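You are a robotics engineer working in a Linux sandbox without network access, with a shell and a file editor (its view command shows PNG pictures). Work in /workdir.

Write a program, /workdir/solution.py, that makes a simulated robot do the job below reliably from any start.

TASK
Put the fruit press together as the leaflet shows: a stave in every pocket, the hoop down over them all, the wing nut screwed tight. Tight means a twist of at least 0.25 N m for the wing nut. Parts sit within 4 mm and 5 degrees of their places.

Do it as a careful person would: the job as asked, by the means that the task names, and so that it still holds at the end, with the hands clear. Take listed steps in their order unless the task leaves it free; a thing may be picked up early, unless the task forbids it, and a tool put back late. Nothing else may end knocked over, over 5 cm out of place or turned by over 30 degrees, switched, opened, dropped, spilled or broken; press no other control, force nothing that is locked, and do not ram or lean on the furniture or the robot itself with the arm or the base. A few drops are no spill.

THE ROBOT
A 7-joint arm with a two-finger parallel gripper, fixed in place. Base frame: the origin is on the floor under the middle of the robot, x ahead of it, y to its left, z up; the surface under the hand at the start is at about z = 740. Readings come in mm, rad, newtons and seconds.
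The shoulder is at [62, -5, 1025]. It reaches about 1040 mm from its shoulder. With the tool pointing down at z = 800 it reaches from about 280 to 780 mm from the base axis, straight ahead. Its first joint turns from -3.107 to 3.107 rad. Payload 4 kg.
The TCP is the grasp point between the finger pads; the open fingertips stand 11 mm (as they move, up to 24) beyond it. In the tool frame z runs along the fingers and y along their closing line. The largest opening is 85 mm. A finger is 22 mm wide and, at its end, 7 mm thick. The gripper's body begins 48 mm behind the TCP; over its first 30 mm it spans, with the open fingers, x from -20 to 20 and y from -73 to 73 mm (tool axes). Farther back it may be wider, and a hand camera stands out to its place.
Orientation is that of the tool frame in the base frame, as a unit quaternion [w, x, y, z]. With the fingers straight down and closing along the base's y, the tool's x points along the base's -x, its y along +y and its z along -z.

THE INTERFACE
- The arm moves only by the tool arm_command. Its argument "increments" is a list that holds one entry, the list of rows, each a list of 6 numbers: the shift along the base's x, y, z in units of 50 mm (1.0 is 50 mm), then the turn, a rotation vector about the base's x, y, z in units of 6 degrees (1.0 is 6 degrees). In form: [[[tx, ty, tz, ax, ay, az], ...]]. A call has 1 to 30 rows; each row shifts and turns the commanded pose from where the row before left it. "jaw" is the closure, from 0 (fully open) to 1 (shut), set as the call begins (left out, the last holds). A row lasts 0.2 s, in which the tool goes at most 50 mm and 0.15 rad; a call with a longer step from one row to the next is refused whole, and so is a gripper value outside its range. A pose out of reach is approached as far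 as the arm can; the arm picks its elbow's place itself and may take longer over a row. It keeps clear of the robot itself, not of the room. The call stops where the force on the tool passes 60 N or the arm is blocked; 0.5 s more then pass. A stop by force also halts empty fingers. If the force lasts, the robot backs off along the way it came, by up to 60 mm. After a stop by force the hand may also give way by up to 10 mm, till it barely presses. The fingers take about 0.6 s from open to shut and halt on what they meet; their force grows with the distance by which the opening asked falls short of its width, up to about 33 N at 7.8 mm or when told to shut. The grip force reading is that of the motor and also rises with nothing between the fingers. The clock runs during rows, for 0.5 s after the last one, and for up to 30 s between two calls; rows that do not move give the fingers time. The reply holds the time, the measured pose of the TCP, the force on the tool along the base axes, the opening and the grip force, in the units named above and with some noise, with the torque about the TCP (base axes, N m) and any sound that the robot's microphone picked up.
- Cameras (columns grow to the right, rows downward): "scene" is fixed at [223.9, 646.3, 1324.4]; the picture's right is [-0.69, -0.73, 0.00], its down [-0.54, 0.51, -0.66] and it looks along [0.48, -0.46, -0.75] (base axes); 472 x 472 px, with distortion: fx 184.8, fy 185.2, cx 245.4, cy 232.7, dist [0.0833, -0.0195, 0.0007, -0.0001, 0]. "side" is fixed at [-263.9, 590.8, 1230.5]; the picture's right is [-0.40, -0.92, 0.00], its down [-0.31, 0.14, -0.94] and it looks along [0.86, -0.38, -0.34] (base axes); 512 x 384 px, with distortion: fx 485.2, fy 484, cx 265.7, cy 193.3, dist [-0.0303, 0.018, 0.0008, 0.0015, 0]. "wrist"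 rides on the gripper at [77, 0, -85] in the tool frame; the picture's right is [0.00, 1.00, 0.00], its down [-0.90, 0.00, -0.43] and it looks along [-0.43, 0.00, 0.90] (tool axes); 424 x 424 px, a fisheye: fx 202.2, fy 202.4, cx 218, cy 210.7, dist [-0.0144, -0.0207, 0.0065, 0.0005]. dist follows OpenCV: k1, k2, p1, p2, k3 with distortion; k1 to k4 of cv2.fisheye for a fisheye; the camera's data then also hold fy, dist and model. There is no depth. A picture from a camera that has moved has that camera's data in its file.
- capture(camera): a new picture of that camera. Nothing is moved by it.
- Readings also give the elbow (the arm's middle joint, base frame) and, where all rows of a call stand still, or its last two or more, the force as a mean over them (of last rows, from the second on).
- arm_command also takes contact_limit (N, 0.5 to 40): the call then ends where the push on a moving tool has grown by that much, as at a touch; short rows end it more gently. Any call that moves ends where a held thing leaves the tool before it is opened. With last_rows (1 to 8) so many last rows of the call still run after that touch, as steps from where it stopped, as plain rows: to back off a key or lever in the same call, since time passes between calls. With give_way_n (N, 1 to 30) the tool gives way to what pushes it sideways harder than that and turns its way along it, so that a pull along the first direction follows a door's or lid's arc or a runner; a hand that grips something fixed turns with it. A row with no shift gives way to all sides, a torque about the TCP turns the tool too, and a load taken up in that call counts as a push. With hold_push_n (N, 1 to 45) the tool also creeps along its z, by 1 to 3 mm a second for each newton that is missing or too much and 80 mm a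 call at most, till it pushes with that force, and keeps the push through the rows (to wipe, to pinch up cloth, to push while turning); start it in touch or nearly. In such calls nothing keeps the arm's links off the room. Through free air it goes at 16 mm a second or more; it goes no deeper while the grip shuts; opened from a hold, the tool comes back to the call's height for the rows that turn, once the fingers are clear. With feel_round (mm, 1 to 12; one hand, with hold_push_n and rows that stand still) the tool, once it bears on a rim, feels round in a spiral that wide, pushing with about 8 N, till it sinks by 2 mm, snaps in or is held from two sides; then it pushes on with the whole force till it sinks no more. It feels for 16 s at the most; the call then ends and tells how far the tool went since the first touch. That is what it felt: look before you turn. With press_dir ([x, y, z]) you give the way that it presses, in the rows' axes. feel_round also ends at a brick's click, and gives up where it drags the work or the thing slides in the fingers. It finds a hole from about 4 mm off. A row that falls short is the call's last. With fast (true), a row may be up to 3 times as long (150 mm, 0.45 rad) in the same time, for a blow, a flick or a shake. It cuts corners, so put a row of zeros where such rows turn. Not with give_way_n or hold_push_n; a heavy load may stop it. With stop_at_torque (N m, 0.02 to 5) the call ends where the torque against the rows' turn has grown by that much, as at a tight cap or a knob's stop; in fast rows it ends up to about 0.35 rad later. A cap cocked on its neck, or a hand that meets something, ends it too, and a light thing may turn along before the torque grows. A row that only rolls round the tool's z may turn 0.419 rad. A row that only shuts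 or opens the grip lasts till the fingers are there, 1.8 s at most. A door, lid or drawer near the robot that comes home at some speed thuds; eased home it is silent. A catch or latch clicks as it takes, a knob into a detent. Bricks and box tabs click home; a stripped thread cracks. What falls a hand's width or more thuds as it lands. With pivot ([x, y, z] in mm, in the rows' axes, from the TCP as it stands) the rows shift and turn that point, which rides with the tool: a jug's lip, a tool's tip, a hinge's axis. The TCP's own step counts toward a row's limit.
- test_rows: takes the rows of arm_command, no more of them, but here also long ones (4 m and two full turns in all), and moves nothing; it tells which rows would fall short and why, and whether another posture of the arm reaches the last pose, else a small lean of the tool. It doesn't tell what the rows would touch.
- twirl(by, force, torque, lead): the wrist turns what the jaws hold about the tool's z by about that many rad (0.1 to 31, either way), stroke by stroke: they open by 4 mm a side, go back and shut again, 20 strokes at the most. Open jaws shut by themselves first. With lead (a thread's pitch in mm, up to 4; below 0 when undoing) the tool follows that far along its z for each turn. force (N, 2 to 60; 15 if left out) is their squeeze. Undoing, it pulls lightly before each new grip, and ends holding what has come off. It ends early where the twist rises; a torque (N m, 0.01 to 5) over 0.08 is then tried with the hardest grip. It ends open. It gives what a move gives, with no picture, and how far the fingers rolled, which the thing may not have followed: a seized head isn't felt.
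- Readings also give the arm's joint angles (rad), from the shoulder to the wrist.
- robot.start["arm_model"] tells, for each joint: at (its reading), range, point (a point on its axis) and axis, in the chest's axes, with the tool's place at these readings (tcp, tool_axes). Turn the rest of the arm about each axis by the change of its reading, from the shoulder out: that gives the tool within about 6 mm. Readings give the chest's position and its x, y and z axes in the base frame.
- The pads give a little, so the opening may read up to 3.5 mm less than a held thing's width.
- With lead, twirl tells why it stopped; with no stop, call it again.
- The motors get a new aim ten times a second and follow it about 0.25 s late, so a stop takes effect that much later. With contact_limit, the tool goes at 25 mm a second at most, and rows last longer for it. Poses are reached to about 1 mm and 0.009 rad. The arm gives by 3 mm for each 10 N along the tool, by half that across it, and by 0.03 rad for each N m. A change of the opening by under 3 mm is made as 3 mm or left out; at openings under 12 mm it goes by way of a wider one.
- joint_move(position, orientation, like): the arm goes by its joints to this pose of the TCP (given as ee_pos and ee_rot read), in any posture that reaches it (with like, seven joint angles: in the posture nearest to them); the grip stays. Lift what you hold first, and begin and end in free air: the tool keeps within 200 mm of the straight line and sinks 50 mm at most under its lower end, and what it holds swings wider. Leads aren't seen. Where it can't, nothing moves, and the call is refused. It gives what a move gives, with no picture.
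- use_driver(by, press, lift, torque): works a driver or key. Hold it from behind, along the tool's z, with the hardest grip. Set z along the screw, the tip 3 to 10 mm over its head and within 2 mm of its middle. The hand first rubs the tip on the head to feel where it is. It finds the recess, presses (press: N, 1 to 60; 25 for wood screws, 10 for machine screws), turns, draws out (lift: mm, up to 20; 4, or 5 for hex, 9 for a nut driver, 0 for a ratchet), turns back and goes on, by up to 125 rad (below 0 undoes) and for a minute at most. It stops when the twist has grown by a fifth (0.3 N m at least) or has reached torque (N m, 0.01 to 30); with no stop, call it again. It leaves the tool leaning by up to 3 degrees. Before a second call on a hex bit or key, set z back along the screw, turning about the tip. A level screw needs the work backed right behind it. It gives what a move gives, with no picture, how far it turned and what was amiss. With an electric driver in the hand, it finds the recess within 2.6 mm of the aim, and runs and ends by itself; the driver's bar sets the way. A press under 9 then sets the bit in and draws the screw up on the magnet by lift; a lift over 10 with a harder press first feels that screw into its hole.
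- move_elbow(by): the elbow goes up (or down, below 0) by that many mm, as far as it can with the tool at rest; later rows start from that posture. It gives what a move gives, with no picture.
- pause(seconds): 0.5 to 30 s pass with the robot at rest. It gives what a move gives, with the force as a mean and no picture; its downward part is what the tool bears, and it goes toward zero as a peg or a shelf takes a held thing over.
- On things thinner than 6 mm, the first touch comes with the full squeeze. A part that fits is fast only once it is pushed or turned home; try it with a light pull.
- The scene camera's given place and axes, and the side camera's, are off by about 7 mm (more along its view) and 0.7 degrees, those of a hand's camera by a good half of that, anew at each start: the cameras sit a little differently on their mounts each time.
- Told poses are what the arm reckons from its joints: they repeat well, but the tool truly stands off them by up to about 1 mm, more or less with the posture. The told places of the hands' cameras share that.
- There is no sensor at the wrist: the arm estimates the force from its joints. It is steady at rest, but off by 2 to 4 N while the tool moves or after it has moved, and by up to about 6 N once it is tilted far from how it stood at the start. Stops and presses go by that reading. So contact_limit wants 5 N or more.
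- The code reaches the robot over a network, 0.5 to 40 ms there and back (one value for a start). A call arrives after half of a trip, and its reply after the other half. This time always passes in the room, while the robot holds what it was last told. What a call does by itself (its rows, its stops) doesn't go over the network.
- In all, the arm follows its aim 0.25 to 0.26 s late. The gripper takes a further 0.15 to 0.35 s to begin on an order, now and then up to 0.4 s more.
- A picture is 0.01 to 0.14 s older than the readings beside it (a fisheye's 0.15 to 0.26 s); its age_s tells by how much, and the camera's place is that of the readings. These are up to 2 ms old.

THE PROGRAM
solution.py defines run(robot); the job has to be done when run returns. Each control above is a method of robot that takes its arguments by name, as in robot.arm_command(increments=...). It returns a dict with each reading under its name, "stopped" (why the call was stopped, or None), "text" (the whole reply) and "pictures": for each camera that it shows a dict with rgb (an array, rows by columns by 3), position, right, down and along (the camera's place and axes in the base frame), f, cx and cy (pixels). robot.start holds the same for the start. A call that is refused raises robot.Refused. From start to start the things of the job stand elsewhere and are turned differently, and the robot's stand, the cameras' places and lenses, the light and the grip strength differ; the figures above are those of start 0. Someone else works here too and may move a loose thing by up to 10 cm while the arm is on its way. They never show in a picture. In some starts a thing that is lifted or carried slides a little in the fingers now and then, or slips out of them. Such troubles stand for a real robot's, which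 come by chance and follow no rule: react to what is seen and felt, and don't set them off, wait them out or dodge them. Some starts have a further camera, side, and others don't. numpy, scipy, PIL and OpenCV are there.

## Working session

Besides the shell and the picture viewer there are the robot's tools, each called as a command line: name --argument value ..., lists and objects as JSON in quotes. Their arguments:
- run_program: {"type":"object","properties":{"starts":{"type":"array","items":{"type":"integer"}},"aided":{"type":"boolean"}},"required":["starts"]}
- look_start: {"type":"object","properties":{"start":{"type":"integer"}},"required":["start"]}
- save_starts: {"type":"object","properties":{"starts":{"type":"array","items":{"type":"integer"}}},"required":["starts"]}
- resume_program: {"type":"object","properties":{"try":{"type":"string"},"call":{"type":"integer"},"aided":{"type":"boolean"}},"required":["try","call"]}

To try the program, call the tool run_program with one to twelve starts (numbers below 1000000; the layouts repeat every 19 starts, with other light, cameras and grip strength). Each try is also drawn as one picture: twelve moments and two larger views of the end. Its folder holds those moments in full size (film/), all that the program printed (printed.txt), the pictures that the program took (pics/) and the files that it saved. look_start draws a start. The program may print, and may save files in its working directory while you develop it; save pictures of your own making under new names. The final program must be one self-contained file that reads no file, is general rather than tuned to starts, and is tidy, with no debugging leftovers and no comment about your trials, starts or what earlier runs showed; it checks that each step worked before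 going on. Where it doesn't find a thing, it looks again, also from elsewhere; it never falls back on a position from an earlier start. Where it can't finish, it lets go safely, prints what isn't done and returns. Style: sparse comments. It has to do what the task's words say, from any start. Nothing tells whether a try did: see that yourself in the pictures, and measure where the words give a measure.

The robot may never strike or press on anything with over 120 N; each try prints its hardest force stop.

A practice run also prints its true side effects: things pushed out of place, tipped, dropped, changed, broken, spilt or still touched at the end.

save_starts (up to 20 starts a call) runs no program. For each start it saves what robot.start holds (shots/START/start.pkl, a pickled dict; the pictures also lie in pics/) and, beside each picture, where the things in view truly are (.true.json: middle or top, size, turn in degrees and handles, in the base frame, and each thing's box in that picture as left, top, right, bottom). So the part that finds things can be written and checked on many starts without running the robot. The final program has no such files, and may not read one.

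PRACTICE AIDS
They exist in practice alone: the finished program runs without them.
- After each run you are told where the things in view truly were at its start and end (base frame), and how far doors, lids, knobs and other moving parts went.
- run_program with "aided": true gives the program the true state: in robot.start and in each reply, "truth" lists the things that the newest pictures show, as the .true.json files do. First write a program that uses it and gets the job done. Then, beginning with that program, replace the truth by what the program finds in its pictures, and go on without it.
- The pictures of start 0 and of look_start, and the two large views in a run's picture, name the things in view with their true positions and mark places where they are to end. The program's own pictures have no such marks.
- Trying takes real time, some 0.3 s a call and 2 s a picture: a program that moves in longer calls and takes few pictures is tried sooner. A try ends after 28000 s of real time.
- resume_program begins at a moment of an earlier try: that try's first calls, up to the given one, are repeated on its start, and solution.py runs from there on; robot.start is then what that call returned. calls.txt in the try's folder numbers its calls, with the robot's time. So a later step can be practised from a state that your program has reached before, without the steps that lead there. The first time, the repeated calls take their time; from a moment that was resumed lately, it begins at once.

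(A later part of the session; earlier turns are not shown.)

```bash
cd /workdir; ls; wc -l src/*.py dev/*.py; cat src/a_basics.py src/b_solids.py src/c_arm.py
```

```text
__pycache__
bak
build.sh
cache
dev
n.sh
p.sh
pics
runs
shots
solution.py
src
start0
v
   109 src/a_basics.py
   162 src/b_solids.py
   141 src/c_arm.py
   151 src/d_view.py
   119 src/e_base.py
    99 src/f_parts.py
   169 src/g_cell.py
   457 src/h_job.py
    46 dev/cal1.py
    16 dev/cal2.py
    42 dev/cal3.py
    49 dev/cam.py
    25 dev/collect.py
    40 dev/common.py
    47 dev/dims.py
    47 dev/drop.py
    34 dev/e1.py
    39 dev/e2.py
    16 dev/e3.py
    33 dev/e4.py
    27 dev/e5.py
    43 dev/e6.py
     4 dev/e7.py
     4 dev/ed.py
    26 dev/exp_head.py
    45 dev/fit0.py
    18 dev/fitlib.py
    26 dev/lay.py
    23 dev/mc.py
    32 dev/record.py
    19 dev/scenes.py
  1408 dev/sol.py
    22 dev/spy.py
    13 dev/t1.py
    11 dev/t2.py
    30 dev/t3.py
    20 dev/t4.py
    63 dev/util.py
  3675 total
"""Assembles the fruit press: strainer, press plate, staves, hoop, spacer, washer, wing nut."""
import functools
import itertools
from dataclasses import dataclass

import cv2
import numpy as np
from numpy import cos, pi, radians, sin
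from numpy.linalg import norm
from scipy.ndimage import gaussian_filter1d, map_coordinates, spline_filter
from scipy.optimize import least_squares
from scipy.spatial.transform import Rotation

# Lengths in mm, angles in rad, all in the base frame unless named otherwise.
UP = np.array([0., 0., 1.])
ALL_ROUND = np.arange(0, 2 * pi, pi / 15)
TABLE = 740.
PLATFORM = TABLE + 52
ROD_TOP = TABLE + 186
POCKET_R, POCKET_HALF = 57.9, (5.75, 14.25)


class Trouble(Exception):
    """A step did not work out."""


def turn(vector):
    return Rotation.from_rotvec(vector).as_matrix()


def turn_vector(matrix):
    return Rotation.from_matrix(matrix).as_rotvec()


def rot_z(angle):
    return np.array([[cos(angle), -sin(angle), 0], [sin(angle), cos(angle), 0], [0, 0, 1.]])


def rot_y(angle):
    return np.array([[cos(angle), 0, sin(angle)], [0, 1., 0], [-sin(angle), 0, cos(angle)]])


def unit(vector):
    return vector / (norm(vector, axis=-1, keepdims=True) + 1e-12)


def level(angle):
    return np.stack([cos(angle), sin(angle), 0 * np.asarray(angle, float)], -1)


def bearing(vector):
    return np.arctan2(vector[1], vector[0])


def wrap(angle, period=2 * pi):
    return (angle + period / 2) % period - period / 2


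def at_height(point, z):
    return np.array([point[0], point[1], z], float)


@dataclass
class Pose:
    p: np.ndarray
    R: np.ndarray

    def __call__(self, points):
        return np.asarray(points, float) @ self.R.T + self.p

    def __mul__(self, other):
        return Pose(self(other.p), self.R @ other.R)

    def inverse(self):
        return Pose(-self.R.T @ self.p, self.R.T)

    def shifted(self, by):
        return Pose(self.p + by, self.R)

    def turned(self, vector, about):
        R = turn(vector)
        return Pose(about + R @ (self.p - about), R @ self.R)

    def nudged(self, step):
        """Moved in its own axes; the turn is scaled so that 1 is 1 mm at 100 mm."""
        return self * Pose(np.asarray(step[:3], float), turn(np.asarray(step[3:6]) / 100))

    @property
    def yaw(self):
        return bearing(self.R[:, 0])

    @property
    def tilt(self):
        return np.arccos(np.clip(self.R[2, 2], -1, 1))


def upright(point, yaw=0.):
    return Pose(np.array(point, float), rot_z(yaw))


def spun(pose, yaw):
    return pose * upright([0, 0, 0], yaw)


def hand_axes(heading, lean=0.):
    """Fingers down, camera looking along the heading; a positive lean lowers the camera."""
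    return rot_z(heading) @ rot_y(pi - lean)


def slab_distance(over):
    return norm(np.maximum(over, 0), axis=-1) + np.minimum(over.max(-1), 0)


def spread(low, high, gap):
    return np.linspace(low, high, int(np.ceil((high - low) / gap)) + 1)


def circle(radius, z, gap=4.):
    """Points and tangents."""
    out = level(np.linspace(0, 2 * pi, int(12 + 2 * pi * radius / gap), endpoint=False))
    return radius * out + z * UP, np.cross(UP, out)


@dataclass
class Tube:
    radius: float
    bottom: float
    top: float
    bore: float = 0.

    def distance(self, points):
        r, z = np.hypot(points[..., 0], points[..., 1]), points[..., 2]
        radial = np.maximum(r - self.radius, self.bore - r) if self.bore else r - self.radius
        return slab_distance(np.stack([radial, np.maximum(self.bottom - z, z - self.top)], -1))

    def blocks(self, points, eye, grow):
        ray = eye - points + 1e-9
        ends = ([self.bottom - grow, self.top + grow] - points[:, 2:]) / ray[:, 2:]
        first, last = np.clip(np.sort(ends, 1), 0, 1).T
        nearest = np.clip(-(points * ray)[:, :2].sum(1) / (ray[:, :2] ** 2).sum(1), first, last)
        r = norm(points[:, :2] + np.array([nearest, first, last])[..., None] * ray[:, :2], axis=-1)
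        return (first < last) & (r[0] < self.radius + grow) & (r.max(0) > self.bore - grow)

    def edges(self, eye):
        lines = [circle(self.radius, z) for z in (self.bottom, self.top)]
        if self.bore:
            lines.append(circle(self.bore, self.top if eye[2] > (self.bottom + self.top) / 2 else self.bottom))
        away = np.hypot(eye[0], eye[1])
        if away > 1.5 * self.radius:
            heights = np.arange(self.bottom + 3, self.top - 2.5, 3)[:, None] * UP
            for side in (-1, 1):
                out = level(bearing(eye) + side * np.arccos(self.radius / away))
                lines.append((self.radius * out + heights, UP + 0 * heights))
        return lines

    def skin(self, gap):
        return np.concatenate([circle(self.radius, z, gap)[0] for z in spread(self.bottom, self.top, gap)]
                              + [circle(r, z, gap)[0] for r in spread(self.bore, self.radius, gap)[:-1]
                                 for z in (self.bottom, self.top)])


@dataclass
class Box:
    centre: tuple
    size: tuple
    yaw: float = 0.

    def distance(self, points):
        return slab_distance(abs((points - self.centre) @ rot_z(self.yaw)) - np.array(self.size) / 2)

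    def blocks(self, points, eye, grow):
        R, half = rot_z(self.yaw), np.array(self.size) / 2 + grow
        ends = (np.array([-half, half])[:, None] - (points - self.centre) @ R) / ((eye - points) @ R + 1e-9)
        return np.maximum(ends.min(0).max(1), 0) < np.minimum(ends.max(0).min(1), 1)

    def edges(self, eye):
        lines, R = [], rot_z(self.yaw)
        for axis, a, b in itertools.product(range(3), (-.5, .5), (-.5, .5)):
            count = int(np.clip(self.size[axis] / 2.5, 3, 24))
            local = np.roll(np.c_[(np.arange(count) + 1) / (count + 1) - .5, [[a, b]] * count], axis, 1)
            lines.append((local * self.size @ R.T + self.centre, np.tile(R[:, axis], (count, 1))))
        return lines

    def skin(self, gap):
        local = np.array(list(itertools.product(*(spread(-side / 2, side / 2, gap) for side in self.size))))
        return local[(abs(local) > np.array(self.size) / 2 - .01).any(1)] @ rot_z(self.yaw).T + self.centre


@dataclass
class Body:
    """Solids in their own frame, at a pose."""
    solids: list
    pose: Pose
    rising = False

    def at(self, pose):
        return type(self)(self.solids, pose)

    def distance(self, points):
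        local = self.pose.inverse()(points)
        return np.min([solid.distance(local) for solid in self.solids], 0)

    def hides(self, points, eye, grow=-.15):
        low, high = self.bounds
        ray, middle = eye - points, (low + high) / 2 - points
        nearest = np.clip((middle * ray).sum(-1) / (ray * ray).sum(-1), 0, 1)
        hidden = norm(middle - nearest[:, None] * ray, axis=-1) < norm(high - low) / 2 + 4
        if hidden.any():
            back = self.pose.inverse()
            near, eye = back(points[hidden]), back(eye)
            hidden[hidden] = np.any([solid.blocks(near, eye, grow) for solid in self.solids], 0)
        return hidden

    def edges(self, eye):
        """Points and tangents, in the body's frame, of the edges that show from an eye."""
        lines = [line for solid in self.solids for line in solid.edges(self.pose.inverse()(eye))]
        points, tangents = (np.concatenate(column) for column in zip(*lines))
        shown = ~self.hides(self.pose(points), eye)
        return points[shown], tangents[shown]

    def skin(self, gap=6.):
        return self.pose(np.concatenate([solid.skin(gap) for solid in self.solids]))

    def bounds(self):
        points = self.skin(30)
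        return points.min(0), points.max(0)


def fingertip(width):
    """How far the fingertips stand beyond the TCP."""
    return np.sqrt(57.1 ** 2 - (width / 2 - 5.3) ** 2) - 32.5


def gripper_solids(width):
    """Palm, links and fingers in the tool frame."""
    gap, tip, knee = width / 2, fingertip(width), 64 + 9 * width / 85
    solids = [Box((0, 0, -66), (40, 76, 38))]
    for side in (-1, 1):
        solids += [Box((0, side * (gap + 3.5), tip - 19), (22, 7, 38)),
                   Box((0, side * (gap + 10), tip - 24), (17, 7, 34)),
                   Box((0, side * (gap + 16), tip - 45), (30, 32, 18)),
                   Box((0, side * (gap + 12 + knee) / 2, tip - 76), (30, knee - gap - 12, 44))]
    return solids


WRIST = [Tube(39, -215, -82), Tube(48, -340, -215), Box((-44, 0, -99), (24, 28, 46)),
         Box((83, 0, -96), (34, 28, 36)), Box((55, 0, -110), (36, 12, 24)), Box((58, 0, -146), (48, 98, 32))]
SHEET = [Box((-148.5, 0, 0), (297, 420, .5))]
SHAPES = {
    "strainer": [Tube(50, 0, 3, 12), Tube(12, 3, 16, 7)],
    "press plate": [Tube(50, 0, 15, 24), Tube(24, 15, 34, 7)],
    "stave": [Box((0, 0, 52.5), (10, 27, 105))],
    "hoop": [Tube(70, 0, 17, 52)],
    "spacer": [Tube(21, 0, 56, 7.5)],
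    "washer": [Tube(15.8, 0, 10, 7.5)],
    "wing nut": [Tube(15, 0, 26, 6.3), *(Box((x, 0, 17.5), (26.5, 11, 15)) for x in (-28, 28))],
    "holder": [Box((0, 0, 15), (100, 230, 30))],
    "leaflet": [Box((-155, 0, -10), (322, 444, 36))],
    "base": [Tube(95.5, -29, -6, 91), Tube(92, -29, -22), Tube(80, -52, -29), Tube(68, -22, 0),
             Box((107, 0, -18.5), (28, 31, 19)), Tube(6, 0, ROD_TOP - PLATFORM)],
}


@functools.lru_cache
def hand_skin(width):
    """Points on the hand in the tool frame, and the room that each of them wants."""
    points = np.concatenate([solid.skin(6) for solid in gripper_solids(width)] + [solid.skin(12) for solid in WRIST])
    return points, np.interp(-points[:, 2], (0, 40, 90, 300), (0, 1, 4, 12))


class Arm:
    """Motion, with a simple shoulder-elbow-wrist model for choosing postures."""

    def __init__(self, robot):
        self.robot = robot
        model = robot.start["arm_model"]
        joints = np.array(model["point"])
        self.limits = np.array(model["range"])
        self.shoulder = np.array(robot.start["chest position"]) + [*joints[0][:2], joints[1][2]]
        self.upper = norm(joints[3] - joints[1])
        self.fore = norm(joints[5] - joints[3])
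        self.hand = norm(model["tcp"] - joints[5])
        self.note(robot.start)
        self.aim = self.pose

    def note(self, reply):
        w, x, y, z = reply["ee_rot"]
        self.reply = reply
        self.pose = Pose(np.array(reply["ee_pos"], float), Rotation.from_quat([x, y, z, w]).as_matrix())
        self.joints = np.array(reply["joint angles"])
        self.width = reply["gripper_width"]
        self.force = np.array(reply["ft_force"], float)
        self.stopped = reply["stopped"]

    def forward(self, q):
        R = rot_z(q[0]) @ rot_y(q[1])
        elbow = self.shoulder + self.upper * R[:, 2]
        R = R @ rot_z(-q[2]) @ rot_y(q[3])
        wrist = elbow + self.fore * R[:, 2]
        R = R @ rot_z(-q[4]) @ rot_y(q[5]) @ rot_z(pi - q[6])
        return Pose(wrist + self.hand * R[:, 2], R)

    def stretch(self, pose):
        """How far the wrist is from the end of its reach."""
        return self.upper + self.fore - norm(pose.p - self.hand * pose.R[:, 2] - self.shoulder)

    def posture(self, pose, swivel, flip):
        line = pose.p - self.hand * pose.R[:, 2] - self.shoulder
        span = norm(line)
        along = (self.upper ** 2 - self.fore ** 2 + span ** 2) / (2 * span)
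        if abs(along) >= self.upper:
            return None
        line = line / span
        out = turn(swivel * line) @ unit(UP - line[2] * line)
        upper = along * line + np.sqrt(self.upper ** 2 - along ** 2) * out
        ahead = np.sign(upper[:2] @ line[:2])
        q = [bearing(ahead * upper), ahead * np.arccos(upper[2] / self.upper)]
        R = rot_z(q[0]) @ rot_y(q[1])
        fore = R.T @ unit(span * line - upper)
        q += [-bearing(fore), np.arccos(fore[2])]
        W = (R @ rot_z(-q[2]) @ rot_y(q[3])).T @ pose.R
        q += [-bearing(flip * W[:, 2]), flip * np.arccos(np.clip(W[2, 2], -1, 1)),
              wrap(pi - np.arctan2(flip * W[2, 1], -flip * W[2, 0]))]
        return np.array(q)

    def like(self, pose):
        """The posture at a pose that is nearest to the present one."""
        qs = [self.posture(pose, swivel, np.sign(self.joints[5]) or 1) for swivel in np.linspace(-.9, .9, 13)]
        return min((q for q in qs if q is not None), key=lambda q: norm((q - self.joints)[[0, 2]]), default=None)

    def best_posture(self, poses):
        """(cost, joints at the first pose) for a posture that can pass through all the poses."""
        best = (np.inf, None)
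        for swivel, flip in itertools.product((0, .3, -.3, .6, -.6), (1, -1)):
            floor = 1.5 * abs(swivel) + (flip < 0)
            if floor >= best[0]:
                continue
            qs = [self.posture(pose, swivel, flip) for pose in poses]
            if any(q is None for q in qs):
                continue
            qs = np.array(qs)
            room = np.minimum(qs - self.limits[:, 0], self.limits[:, 1] - qs).min(0)
            bend = abs(qs[:, 5]).min()
            if room.min() < .07 or bend < .2 or abs(np.diff(qs, axis=0)).max(initial=0) > 1.5:
                continue
            tight = np.maximum(0, np.array([.3, .3, .3, .4, .6, .2, .6]) - room).sum()
            cost = floor + 4 * tight + 3 * max(0, .5 - bend) + abs(qs).max(0) @ [0, 0, .5, 0, .2, 0, 0]
            if cost < best[0]:
                best = (cost, qs[0])
        return best

    def within_reach(self, pose, about=None, spare=12.):
        """The pose, tipped toward the robot about a point by as little as the reach asks."""
        about = pose.p if about is None else about
        axis = unit(np.cross(about - self.shoulder, UP))
        for angle in np.arange(0, 1.3, .01):
            tipped = pose.turned(angle * axis, about)
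            if self.stretch(tipped) >= spare and self.posture(tipped, 0, 1)[5] < self.limits[5, 1] - .12:
                return tipped
        return pose

    def command(self, rows, **options):
        """Runs rows of (shift, turn vector); False if the arm stopped early."""
        for first in range(0, len(rows), 30):
            part = np.array(rows[first:first + 30], float)
            scaled = part / np.repeat([50, radians(6)], 3)
            self.note(self.robot.arm_command(increments=[scaled.tolist()], **options))
            passed = [self.aim]
            for row in np.repeat(part / 8, 8, axis=0):
                passed.append(Pose(passed[-1].p + row[:3], turn(row[3:]) @ passed[-1].R))
            self.aim = min(passed, key=self.lag) if self.stopped else passed[-1]
            astray = self.lag(self.aim) > 9
            if astray or "now the measured one" in (self.stopped or ""):
                self.aim = self.pose
            if self.stopped or astray:
                return False
        return True

    def lag(self, pose):
        return norm(pose.p - self.pose.p) + 60 * norm(turn_vector(pose.R @ self.pose.R.T))

    def follow(self, poses, step=30., spin=.1, rest=2, **options):
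        rows, last = [], self.aim
        for pose in poses:
            shift, twist = pose.p - last.p, turn_vector(pose.R @ last.R.T)
            count = int(max(1, np.ceil(norm(shift) / step), np.ceil(norm(twist) / spin)))
            rows += [np.r_[shift, twist] / count] * count
            last = pose
        return self.command(rows + [np.zeros(6)] * rest, **options)

    def go(self, pose, **options):
        return self.follow([pose], **options)

    def jaws(self, width):
        self.command([np.zeros(6)] * 2, jaw=float(np.clip(1 - width / 85, 0, 1)))

    def swing(self, pose, joints):
        """To a pose by the joints; False if the robot finds no way."""
        x, y, z, w = Rotation.from_matrix(pose.R).as_quat().tolist()
        try:
            self.note(self.robot.joint_move(position=pose.p.tolist(), orientation=[w, x, y, z],
                                            like=joints.tolist()))
        except self.robot.Refused:
            return False
        if self.stopped or self.lag(pose) > 9:
            self.aim = self.pose
            raise Trouble(f"the arm stopped: {self.stopped or 'it fell short'}")
        self.aim = pose
        return True
```

```bash
cd /workdir; cat src/d_view.py src/e_base.py
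```

```text
class View:
    """A picture and its camera; one from the hand also knows the tool's pose and the opening."""

    def __init__(self, picture, tool=None, width=85., mount=None):
        u, _, vt = np.linalg.svd(np.array([picture["right"], picture["down"], picture["along"]], float).T)
        self.pose = tool * mount if mount else Pose(np.array(picture["position"], float), u @ vt)
        self.picture, self.tool = picture, tool
        self.gripper = [Body(gripper_solids(width), tool)] if tool else []
        self.rgb = np.asarray(picture["rgb"], np.float32)
        self.splines = [spline_filter(plane, output=np.float32) for plane in np.moveaxis(self.rgb, -1, 0)]
        self.focal = np.array([picture["f"], picture.get("fy", picture["f"])])
        self.centre = np.array([picture["cx"], picture["cy"]])
        self.dist = np.array(picture.get("dist", np.zeros(5)), float)
        self.fisheye = picture.get("model") == "fisheye"

    def slopes(self):
        soft = cv2.GaussianBlur(self.rgb, (0, 0), .7)
        return [cv2.Sobel(soft, -1, *order, scale=1 / 8) for order in ((1, 0), (0, 1))]

    def project(self, points):
        x, y, z = np.moveaxis((points - self.pose.p) @ self.pose.R, -1, 0)
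        if self.fisheye:
            r = np.hypot(x, y) + 1e-9
            t = np.arctan2(r, z)
            gain = t * np.polyval([*self.dist[3::-1], 1], np.minimum(t, 1.3) ** 2) / r
            return np.stack([x * gain, y * gain], -1) * self.focal + self.centre
        k1, k2, p1, p2, k3 = self.dist
        x, y = x / np.maximum(z, 1), y / np.maximum(z, 1)
        r2 = np.minimum(x * x + y * y, 3.5)
        gain = np.polyval([k3, k2, k1, 1], r2)
        return np.stack([x * gain + 2 * p1 * x * y + p2 * (r2 + 2 * x * x),
                         y * gain + 2 * p2 * x * y + p1 * (r2 + 2 * y * y)], -1) * self.focal + self.centre

    def inside(self, pixels):
        rows, columns = self.rgb.shape[:2]
        ok = (pixels > 2).all(-1) & (pixels < [columns - 3, rows - 3]).all(-1)
        return ok & (norm(pixels - self.centre, axis=-1) < columns / 2 - 10) if self.fisheye else ok

    def shows(self, points, blockers=()):
        """Which of the points are in the picture and not behind anything known."""
        shown = self.inside(self.project(points))
        for body in [*self.gripper, *blockers]:
            shown &= ~body.hides(points, self.pose.p, 1.5)
        return shown

    def sample(self, points):
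        """Colours at a 2-D array of points, and which of them the picture holds."""
        pixels = self.project(points).astype(np.float32)
        return cv2.remap(self.rgb, pixels[..., 0], pixels[..., 1], cv2.INTER_LINEAR), self.inside(pixels)

    def find_edges(self, points, tangents, reach, rising=False):
        """The picture's edges within reach of the given ones: pixels, normals, strengths.

        With `rising`, only those count that get brighter to the right of the tangent."""
        pixels = self.project(points)
        along = unit(self.project(points + .5 * tangents) - pixels)
        normals = np.c_[-along[:, 1], along[:, 0]]
        steps = np.arange(-reach - 1.5, reach + 1.51, .25)
        spots = (pixels[:, None, None] + steps[:, None, None] * normals[:, None, None]
                 + np.array([-.7, 0, .7])[:, None] * along[:, None, None])
        colours = np.stack([map_coordinates(plane, spots[..., ::-1].T, prefilter=False).T.mean(2)
                            for plane in self.splines], -1)
        slopes = 4 * gaussian_filter1d(colours, 2, axis=1, order=1)[:, 5:-5]
        slope = np.maximum(slopes[..., 0], 0) if rising else norm(slopes, axis=-1)
        steps = steps[5:-5]
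        crest = (slope[:, 1:-1] > slope[:, :-2]) & (slope[:, 1:-1] >= slope[:, 2:])
        worth = crest * np.sqrt(slope[:, 1:-1]) * np.exp(-.7 * (steps[1:-1] / reach) ** 2)
        rows, best = np.arange(len(points)), worth.argmax(1) + 1
        before, top, after = (slope[rows, best + k] for k in (-1, 0, 1))
        offset = steps[best] + .125 * np.clip((before - after) / (before - 2 * top + after - 1e-9), -1, 1)
        return pixels + offset[:, None] * normals, normals, top * crest.any(1)


class Match:
    """A body's edges paired with those of one picture."""

    def __init__(self, view, body, reach, blockers=()):
        points, tangents = body.edges(view.pose.p)
        shown = view.shows(body.pose(points), blockers)
        self.view, self.points, self.share = view, points[shown], shown.sum() / max(len(shown), 1)
        self.pixels, self.normals, strength = view.find_edges(
            body.pose(self.points), tangents[shown] @ body.pose.R.T, reach, body.rising)
        self.weights = np.clip((strength - 2) / 8, 0, 1)

    def misses(self, pose):
        return ((self.view.project(pose(self.points)) - self.pixels) * self.normals).sum(1)


def scan(body, views, shifts, blockers=()):
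    """How well the pictures' edges bear a body out at each of many small shifts."""
    total, count = np.zeros(len(shifts)), 0
    for view in views:
        points, tangents = body.edges(view.pose.p)
        shown = view.shows(body.pose(points), blockers)
        if not shown.any():
            continue
        points, tangents = body.pose(points[shown]), tangents[shown] @ body.pose.R.T
        x, y = unit(view.project(points + .5 * tangents) - view.project(points)).T[..., None]
        pixels = view.project(points + shifts[:, None]).astype(np.float32)
        gx, gy = (cv2.remap(slope, pixels[..., 0], pixels[..., 1], cv2.INTER_LINEAR) for slope in view.slopes)
        strength = np.maximum(norm(gy * x - gx * y, axis=-1) - norm(gx * x + gy * y, axis=-1), 0)
        total, count = total + (strength / (strength + 6)).sum(1), count + len(points)
    return total / max(count, 30)


def lattice(axes, halves, step):
    """Shifts along the given axes, in even steps to either side."""
    steps = [np.arange(-(half // step), half // step + 1) * step for half in halves]
    return np.array(list(itertools.product(*steps))) @ np.array(axes)


def softened(misses, reach):
    """Residuals in which wrongly paired edges count little."""
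    return np.sign(misses) * np.sqrt(np.log1p((3.5 * misses / reach) ** 2))


def fit(body, views, freedom, reaches=(4, 3, 2, 1.5), blockers=(), frame=None):
    """Draws a body onto the pictures' edges; `freedom` is how far it may be off along and about a frame's axes.

    Returns the moved body and the share of its edges that the pictures bear out."""
    frame, free = frame or body.pose, np.flatnonzero(freedom)
    local = frame.inverse() * body.pose
    basis, x = np.diag(np.array(freedom, float))[free], np.zeros(len(free))
    for reach in reaches:
        matches = [Match(view, body, reach, blockers) for view in views]
        if sum(len(match.points) for match in matches) < 12:
            return body, 0.

        def residuals(x):
            pose = frame.nudged(x @ basis) * local
            misses = np.concatenate([match.weights * match.misses(pose) for match in matches])
            return np.r_[softened(misses, reach), x]

        x = least_squares(residuals, x, max_nfev=15).x
        body = body.at(frame.nudged(x @ basis) * local)
    borne = [match.weights * np.exp(-match.misses(body.pose) ** 2) for match in matches]
    return body, np.concatenate(borne).mean()


def ground_grid(centre, half, cell, z):
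    """Points of a square on a level plane; rows run along y and columns along x."""
    steps = np.arange(-round(half / cell), round(half / cell) + 1) * float(cell)
    x, y = np.meshgrid(steps + centre[0], steps + centre[1])
    return np.stack([x, y, np.full_like(x, z)], -1)


def peak(score):
    return np.unravel_index(np.argmax(score), score.shape)


class Pockets(Body):
    """The base as the camera measures it: by the rims of its pockets. Its x points along the spout."""
    rising = True

    def edges(self, eye):
        deep, wide = POCKET_HALF
        rim = [(POCKET_R + side * deep, along, 0, side) for side in (-1, 1) for along in np.linspace(-10, 10, 7)]
        rim += [(POCKET_R + along, side * wide, -side, 0) for side in (-1, 1) for along in (-1.7, 0, 1.7)]
        points, tangents = (np.c_[half, np.zeros(len(rim))] for half in np.hsplit(np.array(rim), 2))
        turns = [rot_z((k + .5) * pi / 5).T for k in range(10)]
        points, tangents = (np.concatenate([column @ R for R in turns]) for column in (points, tangents))
        shown = ~self.hides(self.pose(points), eye)
        return points[shown], tangents[shown]


class Pads(Body):
    """The open finger pads as the hand camera shows them, in the tool frame."""
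    rising = True

    def edges(self, eye):
        x, inner, seam, outer, tip, root = 9.7, -41.8, -45, -48.8, 9.7, -25.1
        lines = [((-x, inner, root), (-x, inner, tip), 8), ((-x, inner, tip), (x, inner, tip), 6),
                 ((x, inner, tip), (x, outer, tip), 4), ((x, seam, tip), (x, seam, root), 8),
                 ((x, seam, root), (x, outer, root), 3)]
        points = np.concatenate([np.linspace(a, b, 2 * n + 5)[3:-3:2] for a, b, n in lines])
        tangents = np.concatenate([[unit(np.subtract(b, a))] * n for a, b, n in lines])
        return np.r_[points, points * [1, -1, 1]], np.r_[tangents, tangents * [-1, 1, -1]]


def redness(rgb):
    r, g, b = np.moveaxis(rgb + 8, -1, 0)
    return (r > 1.45 * g) & (b > .8 * g)


def spot_base(views):
    """Rough place of the red tray, and how well it showed."""
    points = ground_grid((550, 0), 800, 4, PLATFORM - 8)
    r = norm(ground_grid((0, 0), 140, 4, 0), axis=-1)
    disc, around = r < 92, (r > 112) & (r < 140)
    kernel = disc / disc.sum() - .5 * around / around.sum()
    score = 0
    for view in views:
        rgb, seen = view.sample(points)
        score = score + cv2.filter2D((redness(rgb) & seen).astype(np.float32), -1, kernel)
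    return points[peak(score)], score.max() / len(views)


def spot_pockets(view, near):
    """Pose of the ring of pockets in one picture (x between two of them), and the match."""
    points = ground_grid(near, 115, 1, PLATFORM)
    red = np.log(view.sample(points)[0][..., 0] + 10)
    detail = np.clip(red - cv2.GaussianBlur(red, (0, 0), 6), -.6, .3)
    local = ground_grid((0, 0), 72, 1, 0)
    r, angle = norm(local, axis=-1), np.arctan2(local[..., 1], local[..., 0])
    best = (-1, None)
    for yaw in np.arange(0, pi / 5, pi / 90):
        off = wrap(angle - yaw - pi / 10, pi / 5)
        pocket = (abs(r * cos(off) - POCKET_R) < POCKET_HALF[0]) & (abs(r * sin(off)) < POCKET_HALF[1])
        pattern = cv2.GaussianBlur(pocket.astype(np.float32), (0, 0), 1.5)
        score = cv2.matchTemplate(detail, cv2.GaussianBlur(pattern, (0, 0), 6) - pattern, cv2.TM_CCOEFF_NORMED)
        if score.max() > best[0]:
            best = (score.max(), upright(points[72:, 72:][peak(score)], yaw))
    return best[1], best[0]


def match_pads(views, mount):
    """The pads, in a blend of the pictures in which all but the hand is bright."""
    blend = View({**views[0].picture, "rgb": np.sort([view.rgb for view in views], 0)[-1 - len(views) // 5]})
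    blend.pose = mount
    pads, shifts = Pads([], upright([0, 0, 0])), lattice(mount.R.T, (12, 12, 21), 1.5)
    pads = pads.at(upright(shifts[scan(pads, [blend], shifts).argmax()]))
    return Match(blend, fit(pads, [blend], (3, 3, 3, 1, 1, 1), (2.5, 1.5))[0], 1.5)


def calibrate(views, mount, near):
    """Finds the base, and where the hand camera truly sits, from pictures taken from several sides."""
    spotted = sorted(((*spot_pockets(view, near), view) for view in views), key=lambda entry: -entry[1])
    spotted = [(pose, view) for pose, score, view in spotted if score > .4]
    if len(spotted) < 2:
        raise Trouble("the pockets do not show")
    first, pads, matches = spotted[0][0], match_pads(views, mount), []
    for pose, view in spotted:
        guess = Pockets(SHAPES["base"], upright(pose.p, first.yaw + wrap(pose.yaw - first.yaw, pi / 5)))
        matches.append(Match(view, fit(guess, [view], (9, 9, 9, 0, 0, 9), (2.5, 2, 1.5))[0], 1.5))

    # Unknowns: the base's place and turn, the mount, the edges' blur, and the arm's error in each picture.
    leeway = np.r_[50, 50, .3, 50, 8, 8, 8, 1, 1, 1, 1, [.2] * 3 * len(views)]

    def residuals(x, reach):
        base, pads.view.pose = first.nudged([*x[:3], 0, 0, x[3]]), mount.nudged(x[4:10])
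        for view, error in zip(views, x[11:].reshape(-1, 3)):
            view.pose = (view.tool * pads.view.pose).shifted(error)
        misses = np.concatenate([match.weights * (match.misses(base) + x[10]) for match in matches])
        off = pads.weights * (pads.misses(upright([0, 0, 0])) + x[10])
        return np.r_[softened(misses, reach), 2 * softened(off, reach), x / leeway]

    x = least_squares(residuals, 0 * leeway, args=[12]).x
    for reach in (3, 1.5):
        residuals(x, reach)
        base = Pockets(SHAPES["base"], first.nudged([*x[:3], 0, 0, x[3]]))
        matches = [Match(view, base, reach) for view in views]
        x = least_squares(residuals, x, args=[reach]).x
    residuals(x, reach)
    spouts = [first.nudged([*x[:3], 0, 0, x[3] + 100 * k * pi / 5]) for k in range(10)]
    lip = ground_grid((111, 0), 8, 2, -16)
    spout = max(spouts, key=lambda pose: sum(redness(view.sample(pose(lip))[0]).sum() for view in views))
    return base.at(spout), pads.view.pose


def spot_leaflet(views, base):
    """The leaflet leans behind the base; it is found by its outline."""
    shifts = lattice(base.pose.R.T[:2], (70, 200), 3)
    foot = base.pose.p + base.pose.R @ [-200, -50, TABLE - PLATFORM]
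    sheets = [Body(SHEET, Pose(foot, rot_z(base.pose.yaw + yaw) @ rot_y(pi / 3))) for yaw in np.arange(-.24, .25, .02)]
    which, where = peak(np.array([scan(sheet, views, shifts) for sheet in sheets]))
    sheet = sheets[which].at(sheets[which].pose.shifted(shifts[where]))
    return Body(SHAPES["leaflet"], sheet.pose)
```

```bash
cd /workdir; cat src/f_parts.py src/g_cell.py
```

```text
METAL = ("strainer", "hoop", "wing nut")
SLOTS = {f"stave in slot {k + 1}": upright([x, y, 8])
         for k, (x, y) in enumerate(itertools.product((-30, 30), range(-88, 89, 44)))}
HALF_ROUND = np.arange(0, pi, pi / 24)
SURE = .52


def kind(name):
    return "stave" if name.startswith("stave") else name


def is_round(name, pose):
    return kind(name) not in ("stave", "wing nut", "holder") and pose.tilt < .3


def restings(name):
    """The ways in which a part may rest on the table."""
    poses = [upright(TABLE * UP)]
    if name == "spacer":
        poses.append(Pose((TABLE + 21) * UP, rot_y(pi / 2)))
    if name == "stave":
        poses += [Pose((TABLE + 5) * UP, rot_y(pi / 2)), Pose((TABLE + 13.5) * UP, rot_y(pi / 2) @ rot_z(pi / 2))]
    return [Body(SHAPES[name], pose) for pose in poses]


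def ramp(value, low, high):
    return np.clip((value - low) / (high - low), 0, 1)


def table_colour(view, base):
    rgb, seen = view.sample(base.pose(ground_grid((40, 0), 460, 8, TABLE - PLATFORM)[:, 32:86]))
    rgb = rgb[seen & ~redness(rgb)]
    return np.median(rgb[rgb[:, 1] >= np.percentile(rgb[:, 1], 55)], 0) if len(rgb) else np.full(3, 220.)


def material_map(views, points, metal, known):
    """How much the pictures look like wood or brass, or like bare metal, at a 2-D array of points."""
    total, count = 0, 0
    for view in views:
        rgb, seen = view.sample(points)
        r, g, b = np.moveaxis(np.log((rgb + 8) / (table_colour(view, known[0]) + 8)), -1, 0)
        warm = ramp(r - b, .08, .2)
        like = (1 - warm) * np.maximum(ramp(-g, .2, .45), ramp(b - r, .04, .1)) if metal else warm
        seen[seen] = view.shows(points[seen], known)
        total, count = total + seen * like * (r - g < .45), count + seen
    return total / (count + .2)


def summits(score, count, apart):
    found = []
    for _ in range(count):
        row, column = peak(score)
        found.append((score[row, column], (row, column)))
        score[max(row - apart, 0):row + apart + 1, max(column - apart, 0):column + apart + 1] = -1
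    return found


def snap(name, body, views, known, half=9.):
    """Fits a part that rests on a level face, from a rough place; returns it and the share borne out."""
    middle, shifts = np.mean(body.bounds, 0), lattice(np.eye(3)[:2], (half, half), 1.5)
    turns = [0] if is_round(name, body.pose) else np.arange(-2, 3) * half / 180
    tries = [body.at(body.pose.turned(angle * UP, middle)) for angle in turns]
    which, where = peak(np.array([scan(guess, views, shifts, known) for guess in tries]))
    return fit(body.at(tries[which].pose.shifted(shifts[where])), views, (3, 3, 0, 0, 0, 6 * (len(turns) > 1)),
               (2.5, 1.5), known, upright(middle + shifts[where]))


def candidates(name, body, views, known, centre, half):
    """Where the colours suit a part's widest cross-section, as (how well, part)."""
    low, high = body.bounds
    middle, turns = (low + high) / 2, [0] if is_round(name, body.pose) else HALF_ROUND
    local = ground_grid(middle, norm((high - low)[:2]) / 2 + 12, 3, 0)
    height = max(np.arange(low[2] + 1.5, high[2], 3),
                 key=lambda z: (body.distance(local + z * UP) < 0).sum() - abs(z - middle[2]))
    points = ground_grid(centre, half, 3, height)
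    like, scores = material_map(views, points, name in METAL, known).astype(np.float32), []
    for angle in turns:
        away = body.at(body.pose.turned(angle * UP, middle)).distance(local + height * UP)
        inside, around = away < 0, (away > 4) & (away < 12)
        scores.append(cv2.filter2D(like, -1, inside / inside.sum() - .8 * around / around.sum()))
    for colour, cell in summits(np.max(scores, 0), 3, 8):
        pose = body.pose.turned(turns[np.argmax([score[cell] for score in scores])] * UP, middle)
        yield colour, body.at(pose.shifted(at_height(points[cell] - middle, 0)))


def pick_out(name, views, known, centre, half):
    """The part as the pictures show it within a square of the table, or None. `known` begins with the base."""
    best = (.3, None)
    for resting in restings(name):
        for colour, guess in candidates(name, resting, views, known, centre, half):
            if colour > best[0]:
                body, share = snap(name, guess, views, known)
                say('   cand', name, round(body.pose.tilt, 1), body.pose.p, round(colour, 2), round(share, 2))
                in_sight = max(Match(view, body, 1, known).share for view in views) > .55
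                if in_sight and share > SURE + .08 and share * colour > best[0]:
                    best = (share * colour, body)
    return best[1]


class Cell:
    """The arm among the things on the table: what stands where, and how to get past it."""

    def __init__(self, robot):
        self.robot, self.arm = robot, Arm(robot)
        self.mount = self.arm.pose.inverse() * View(robot.start["pictures"]["wrist"]).pose
        self.things, self.load = {}, None

    def look(self):
        picture = self.robot.capture(camera="wrist")["pictures"]["wrist"]
        return View(picture, self.arm.pose, self.arm.width, self.mount)

    def others(self, *skip):
        return [body for name, body in self.things.items() if name not in skip]

    def clearance(self, tools, width, needed, load=None, skip=()):
        """The least room, up to 40 mm, of the hand and its load at some tool poses; it stops below `needed`."""
        local, wanted = hand_skin(round(width))
        if load:
            skin = load.skin()
            local, wanted = np.r_[local, skin], np.r_[wanted, np.zeros(len(skin))]
        least = 40.
        for tool in sorted(tools, key=lambda tool: tool.p[2]):
            points = tool(local)
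            low, high = points.min(0) - 45, points.max(0) + 45
            least = min(least, (points[:, 2] - wanted).min() - TABLE + 8)
            for body in self.others(*skip):
                if least >= needed and (low < body.bounds[1]).all() and (high > body.bounds[0]).all():
                    near = ((points > body.bounds[0] - 45) & (points < body.bounds[1] + 45)).all(1)
                    least = (body.distance(points[near]) - wanted[near]).min(initial=least)
            if least < needed:
                break
        return least

    def choose(self, options, width, skip=(), room=1., wish=9.):
        """(cost, poses) for the best of (penalty, tool poses) by posture and clearance."""
        ranked = []
        for penalty, poses in options:
            cost, joints = self.arm.best_posture(poses)
            spare = min(self.arm.stretch(pose) for pose in poses)
            if joints is not None and spare > 4:
                ranked.append((penalty + cost + .08 * abs(joints - self.arm.joints).max() + 6 / spare, poses))
        best = (np.inf, None)
        for cost, poses in sorted(ranked, key=lambda entry: entry[0]):
            if cost >= best[0]:
                break
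            clear = self.clearance(between(poses), width, room, skip=skip)
            cost += .2 * max(0, wish - clear)
            if clear >= room and cost < best[0]:
                best = (cost, poses)
        return best

    def raised(self, pose, height):
        if height < pose.p[2] + 1:
            return pose
        pose = pose.shifted((height - pose.p[2]) * UP)
        return self.arm.within_reach(pose, pose(self.load.pose.p) if self.load else None)

    def move(self, poses, **options):
        """A move through free air; any stop is trouble."""
        if not self.arm.follow(poses, **options):
            raise Trouble(f"the arm stopped: {self.arm.stopped or 'it fell short'}")

    def travel(self, poses):
        """Over everything to the first pose, in a posture from which the others can be reached."""
        arm, goal = self.arm, poses[0]
        for height in range(800, 1280, 40):
            start, entry = self.raised(arm.aim, height), self.raised(goal, height)
            begin, end = arm.like(start), arm.best_posture([entry, *poses])[1]
            if begin is None or end is None:
                continue
            steps = np.linspace(0, 1, 4 + int(14 * abs(end - begin).max()))[:, None]
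            path = [arm.forward(q) for q in begin + steps * (end - begin)]
            if self.clearance(path, arm.width, 18, self.load) < 18:
                continue
            if start is not arm.aim:
                self.move([start], rest=0)
            if not arm.swing(entry, end):
                self.move(path[1:], rest=0)
            return self.move([goal], **{"contact_limit": 14} if goal.p[2] < min(entry.p[2] - 1, 960) else {})
        raise Trouble("no free way")

    def peer(self, spot, distance=420., side=0., slant=0., heading=None):
        """A picture of a spot from above, or at a slant from one side."""
        tilt = turn(slant * level(side + pi / 2))
        for far in distance + np.arange(0, 200, 40):
            options = []
            for angle in ALL_ROUND[::2]:
                R = tilt @ hand_axes(angle)
                pose = self.arm.within_reach(Pose(spot - far * R[:, 2] - R @ self.mount.p, R), spot, 20)
                options.append((0 if heading is None else 3 * abs(wrap(angle - heading)), [pose]))
            poses = self.choose(options, self.arm.width, room=24)[1]
            if poses:
                self.travel(poses)
                return self.look()
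        raise Trouble("no place to look from")

    def survey(self):
        """Finds the base, the leaflet and the parts, and measures how the hand camera sits."""
        near = spot_base([View(picture) for picture in self.robot.start["pictures"].values()])[0]
        back, told = bearing(self.arm.shoulder - near), self.mount
        views = [self.peer(near, 400, back, .35, back), self.peer(near, 400, heading=back + pi / 2)]
        self.things["base"], self.mount = calibrate(views, told, near)
        base = self.things["base"].pose
        views += [self.peer(base([50, y, TABLE - PLATFORM]), 440, heading=back) for y in (-280, 330)]
        self.things["leaflet"] = spot_leaflet(views, self.things["base"])
        views += [self.peer(base.p, far, base.yaw + side, slant, back + heading) for far, side, slant, heading in
                  ((240, 0, .1, 0), (290, 1.3, .45, pi / 2), (240, 0, .5, pi), (290, -1.3, .45, -pi / 2))]
        for view in views:
            view.pose = view.tool * told
        self.things["base"], self.mount = calibrate(views, told, base.p)
        for name in ("holder", "press plate", "hoop", "strainer", "wing nut", "spacer", "washer"):
            self.note(name, views, base.p, 580)

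    def note(self, name, views, centre, half):
        """Enters a part, if the pictures show it; the holder with the staves that stand in it."""
        body = pick_out(name, views, self.others(), centre, half)
        if body:
            self.things[name] = body
        if body and name == "holder":
            staves = {slot: Body(SHAPES["stave"], body.pose * pose) for slot, pose in SLOTS.items()}
            for slot, stave in list(staves.items()):
                known = self.others() + [other for other in staves.values() if other is not stave]
                share = fit(stave, views, (1, 1, 0, 0, 0, 0), (2, 1.5), known)[1]
                say('   ', slot, round(share, 2))
                if share < SURE:
                    del staves[slot]
            self.things.update(staves)
        return body

    def forget(self, name):
        if name == "holder" or name in SLOTS:
            self.things = {key: body for key, body in self.things.items() if key not in ("holder", *SLOTS)}
        self.things.pop(name, None)

    def look_round(self, spot, distance):
        side = bearing(spot - self.things["base"].pose.p + unit(self.arm.shoulder - spot))
        return [self.peer(spot, distance, side + off, slant) for off, slant in ((0, 0), (1.2, .5), (-1.2, .5))]

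    def find(self, name, near, anywhere=True):
        """Looks for a part round a spot, then all over the table."""
        base, views = self.things["base"].pose, []
        elsewhere = [base([40, y, 0]) for y in (0, -330, 360)] if anywhere else []
        for spot in [near, *sorted(elsewhere, key=lambda spot: norm(spot - near))]:
            views += self.look_round(at_height(spot, TABLE), 340)
            if self.note(name, views, spot, 300):
                return
        if anywhere:
            raise Trouble(f"the {name} is not to be found")


def between(poses, gap=12.):
    """The poses, with others in even steps between them."""
    steps = poses[:1]
    for a, b in zip(poses, poses[1:]):
        twist = turn_vector(b.R @ a.R.T)
        for share in np.linspace(0, 1, 2 + int((norm(b.p - a.p) + 150 * norm(twist)) / gap))[1:]:
            steps.append(Pose(a.p + share * (b.p - a.p), turn(share * twist) @ a.R))
    return steps


def pinch(point, heading, lean, width, inset=2.):
    """Tool pose whose fingertips, at an opening, reach down to a point with their lowest corner."""
    R = hand_axes(heading, lean)
    corner = R @ [11 * np.clip(lean / .25, -1, 1), 0, fingertip(width)]
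    lowest = fingertip(width) * cos(lean) + 11 * abs(sin(lean))
    return Pose(point - at_height(corner, -lowest) - inset * np.clip(lean / .25, -1, 1) * level(heading), R)
```

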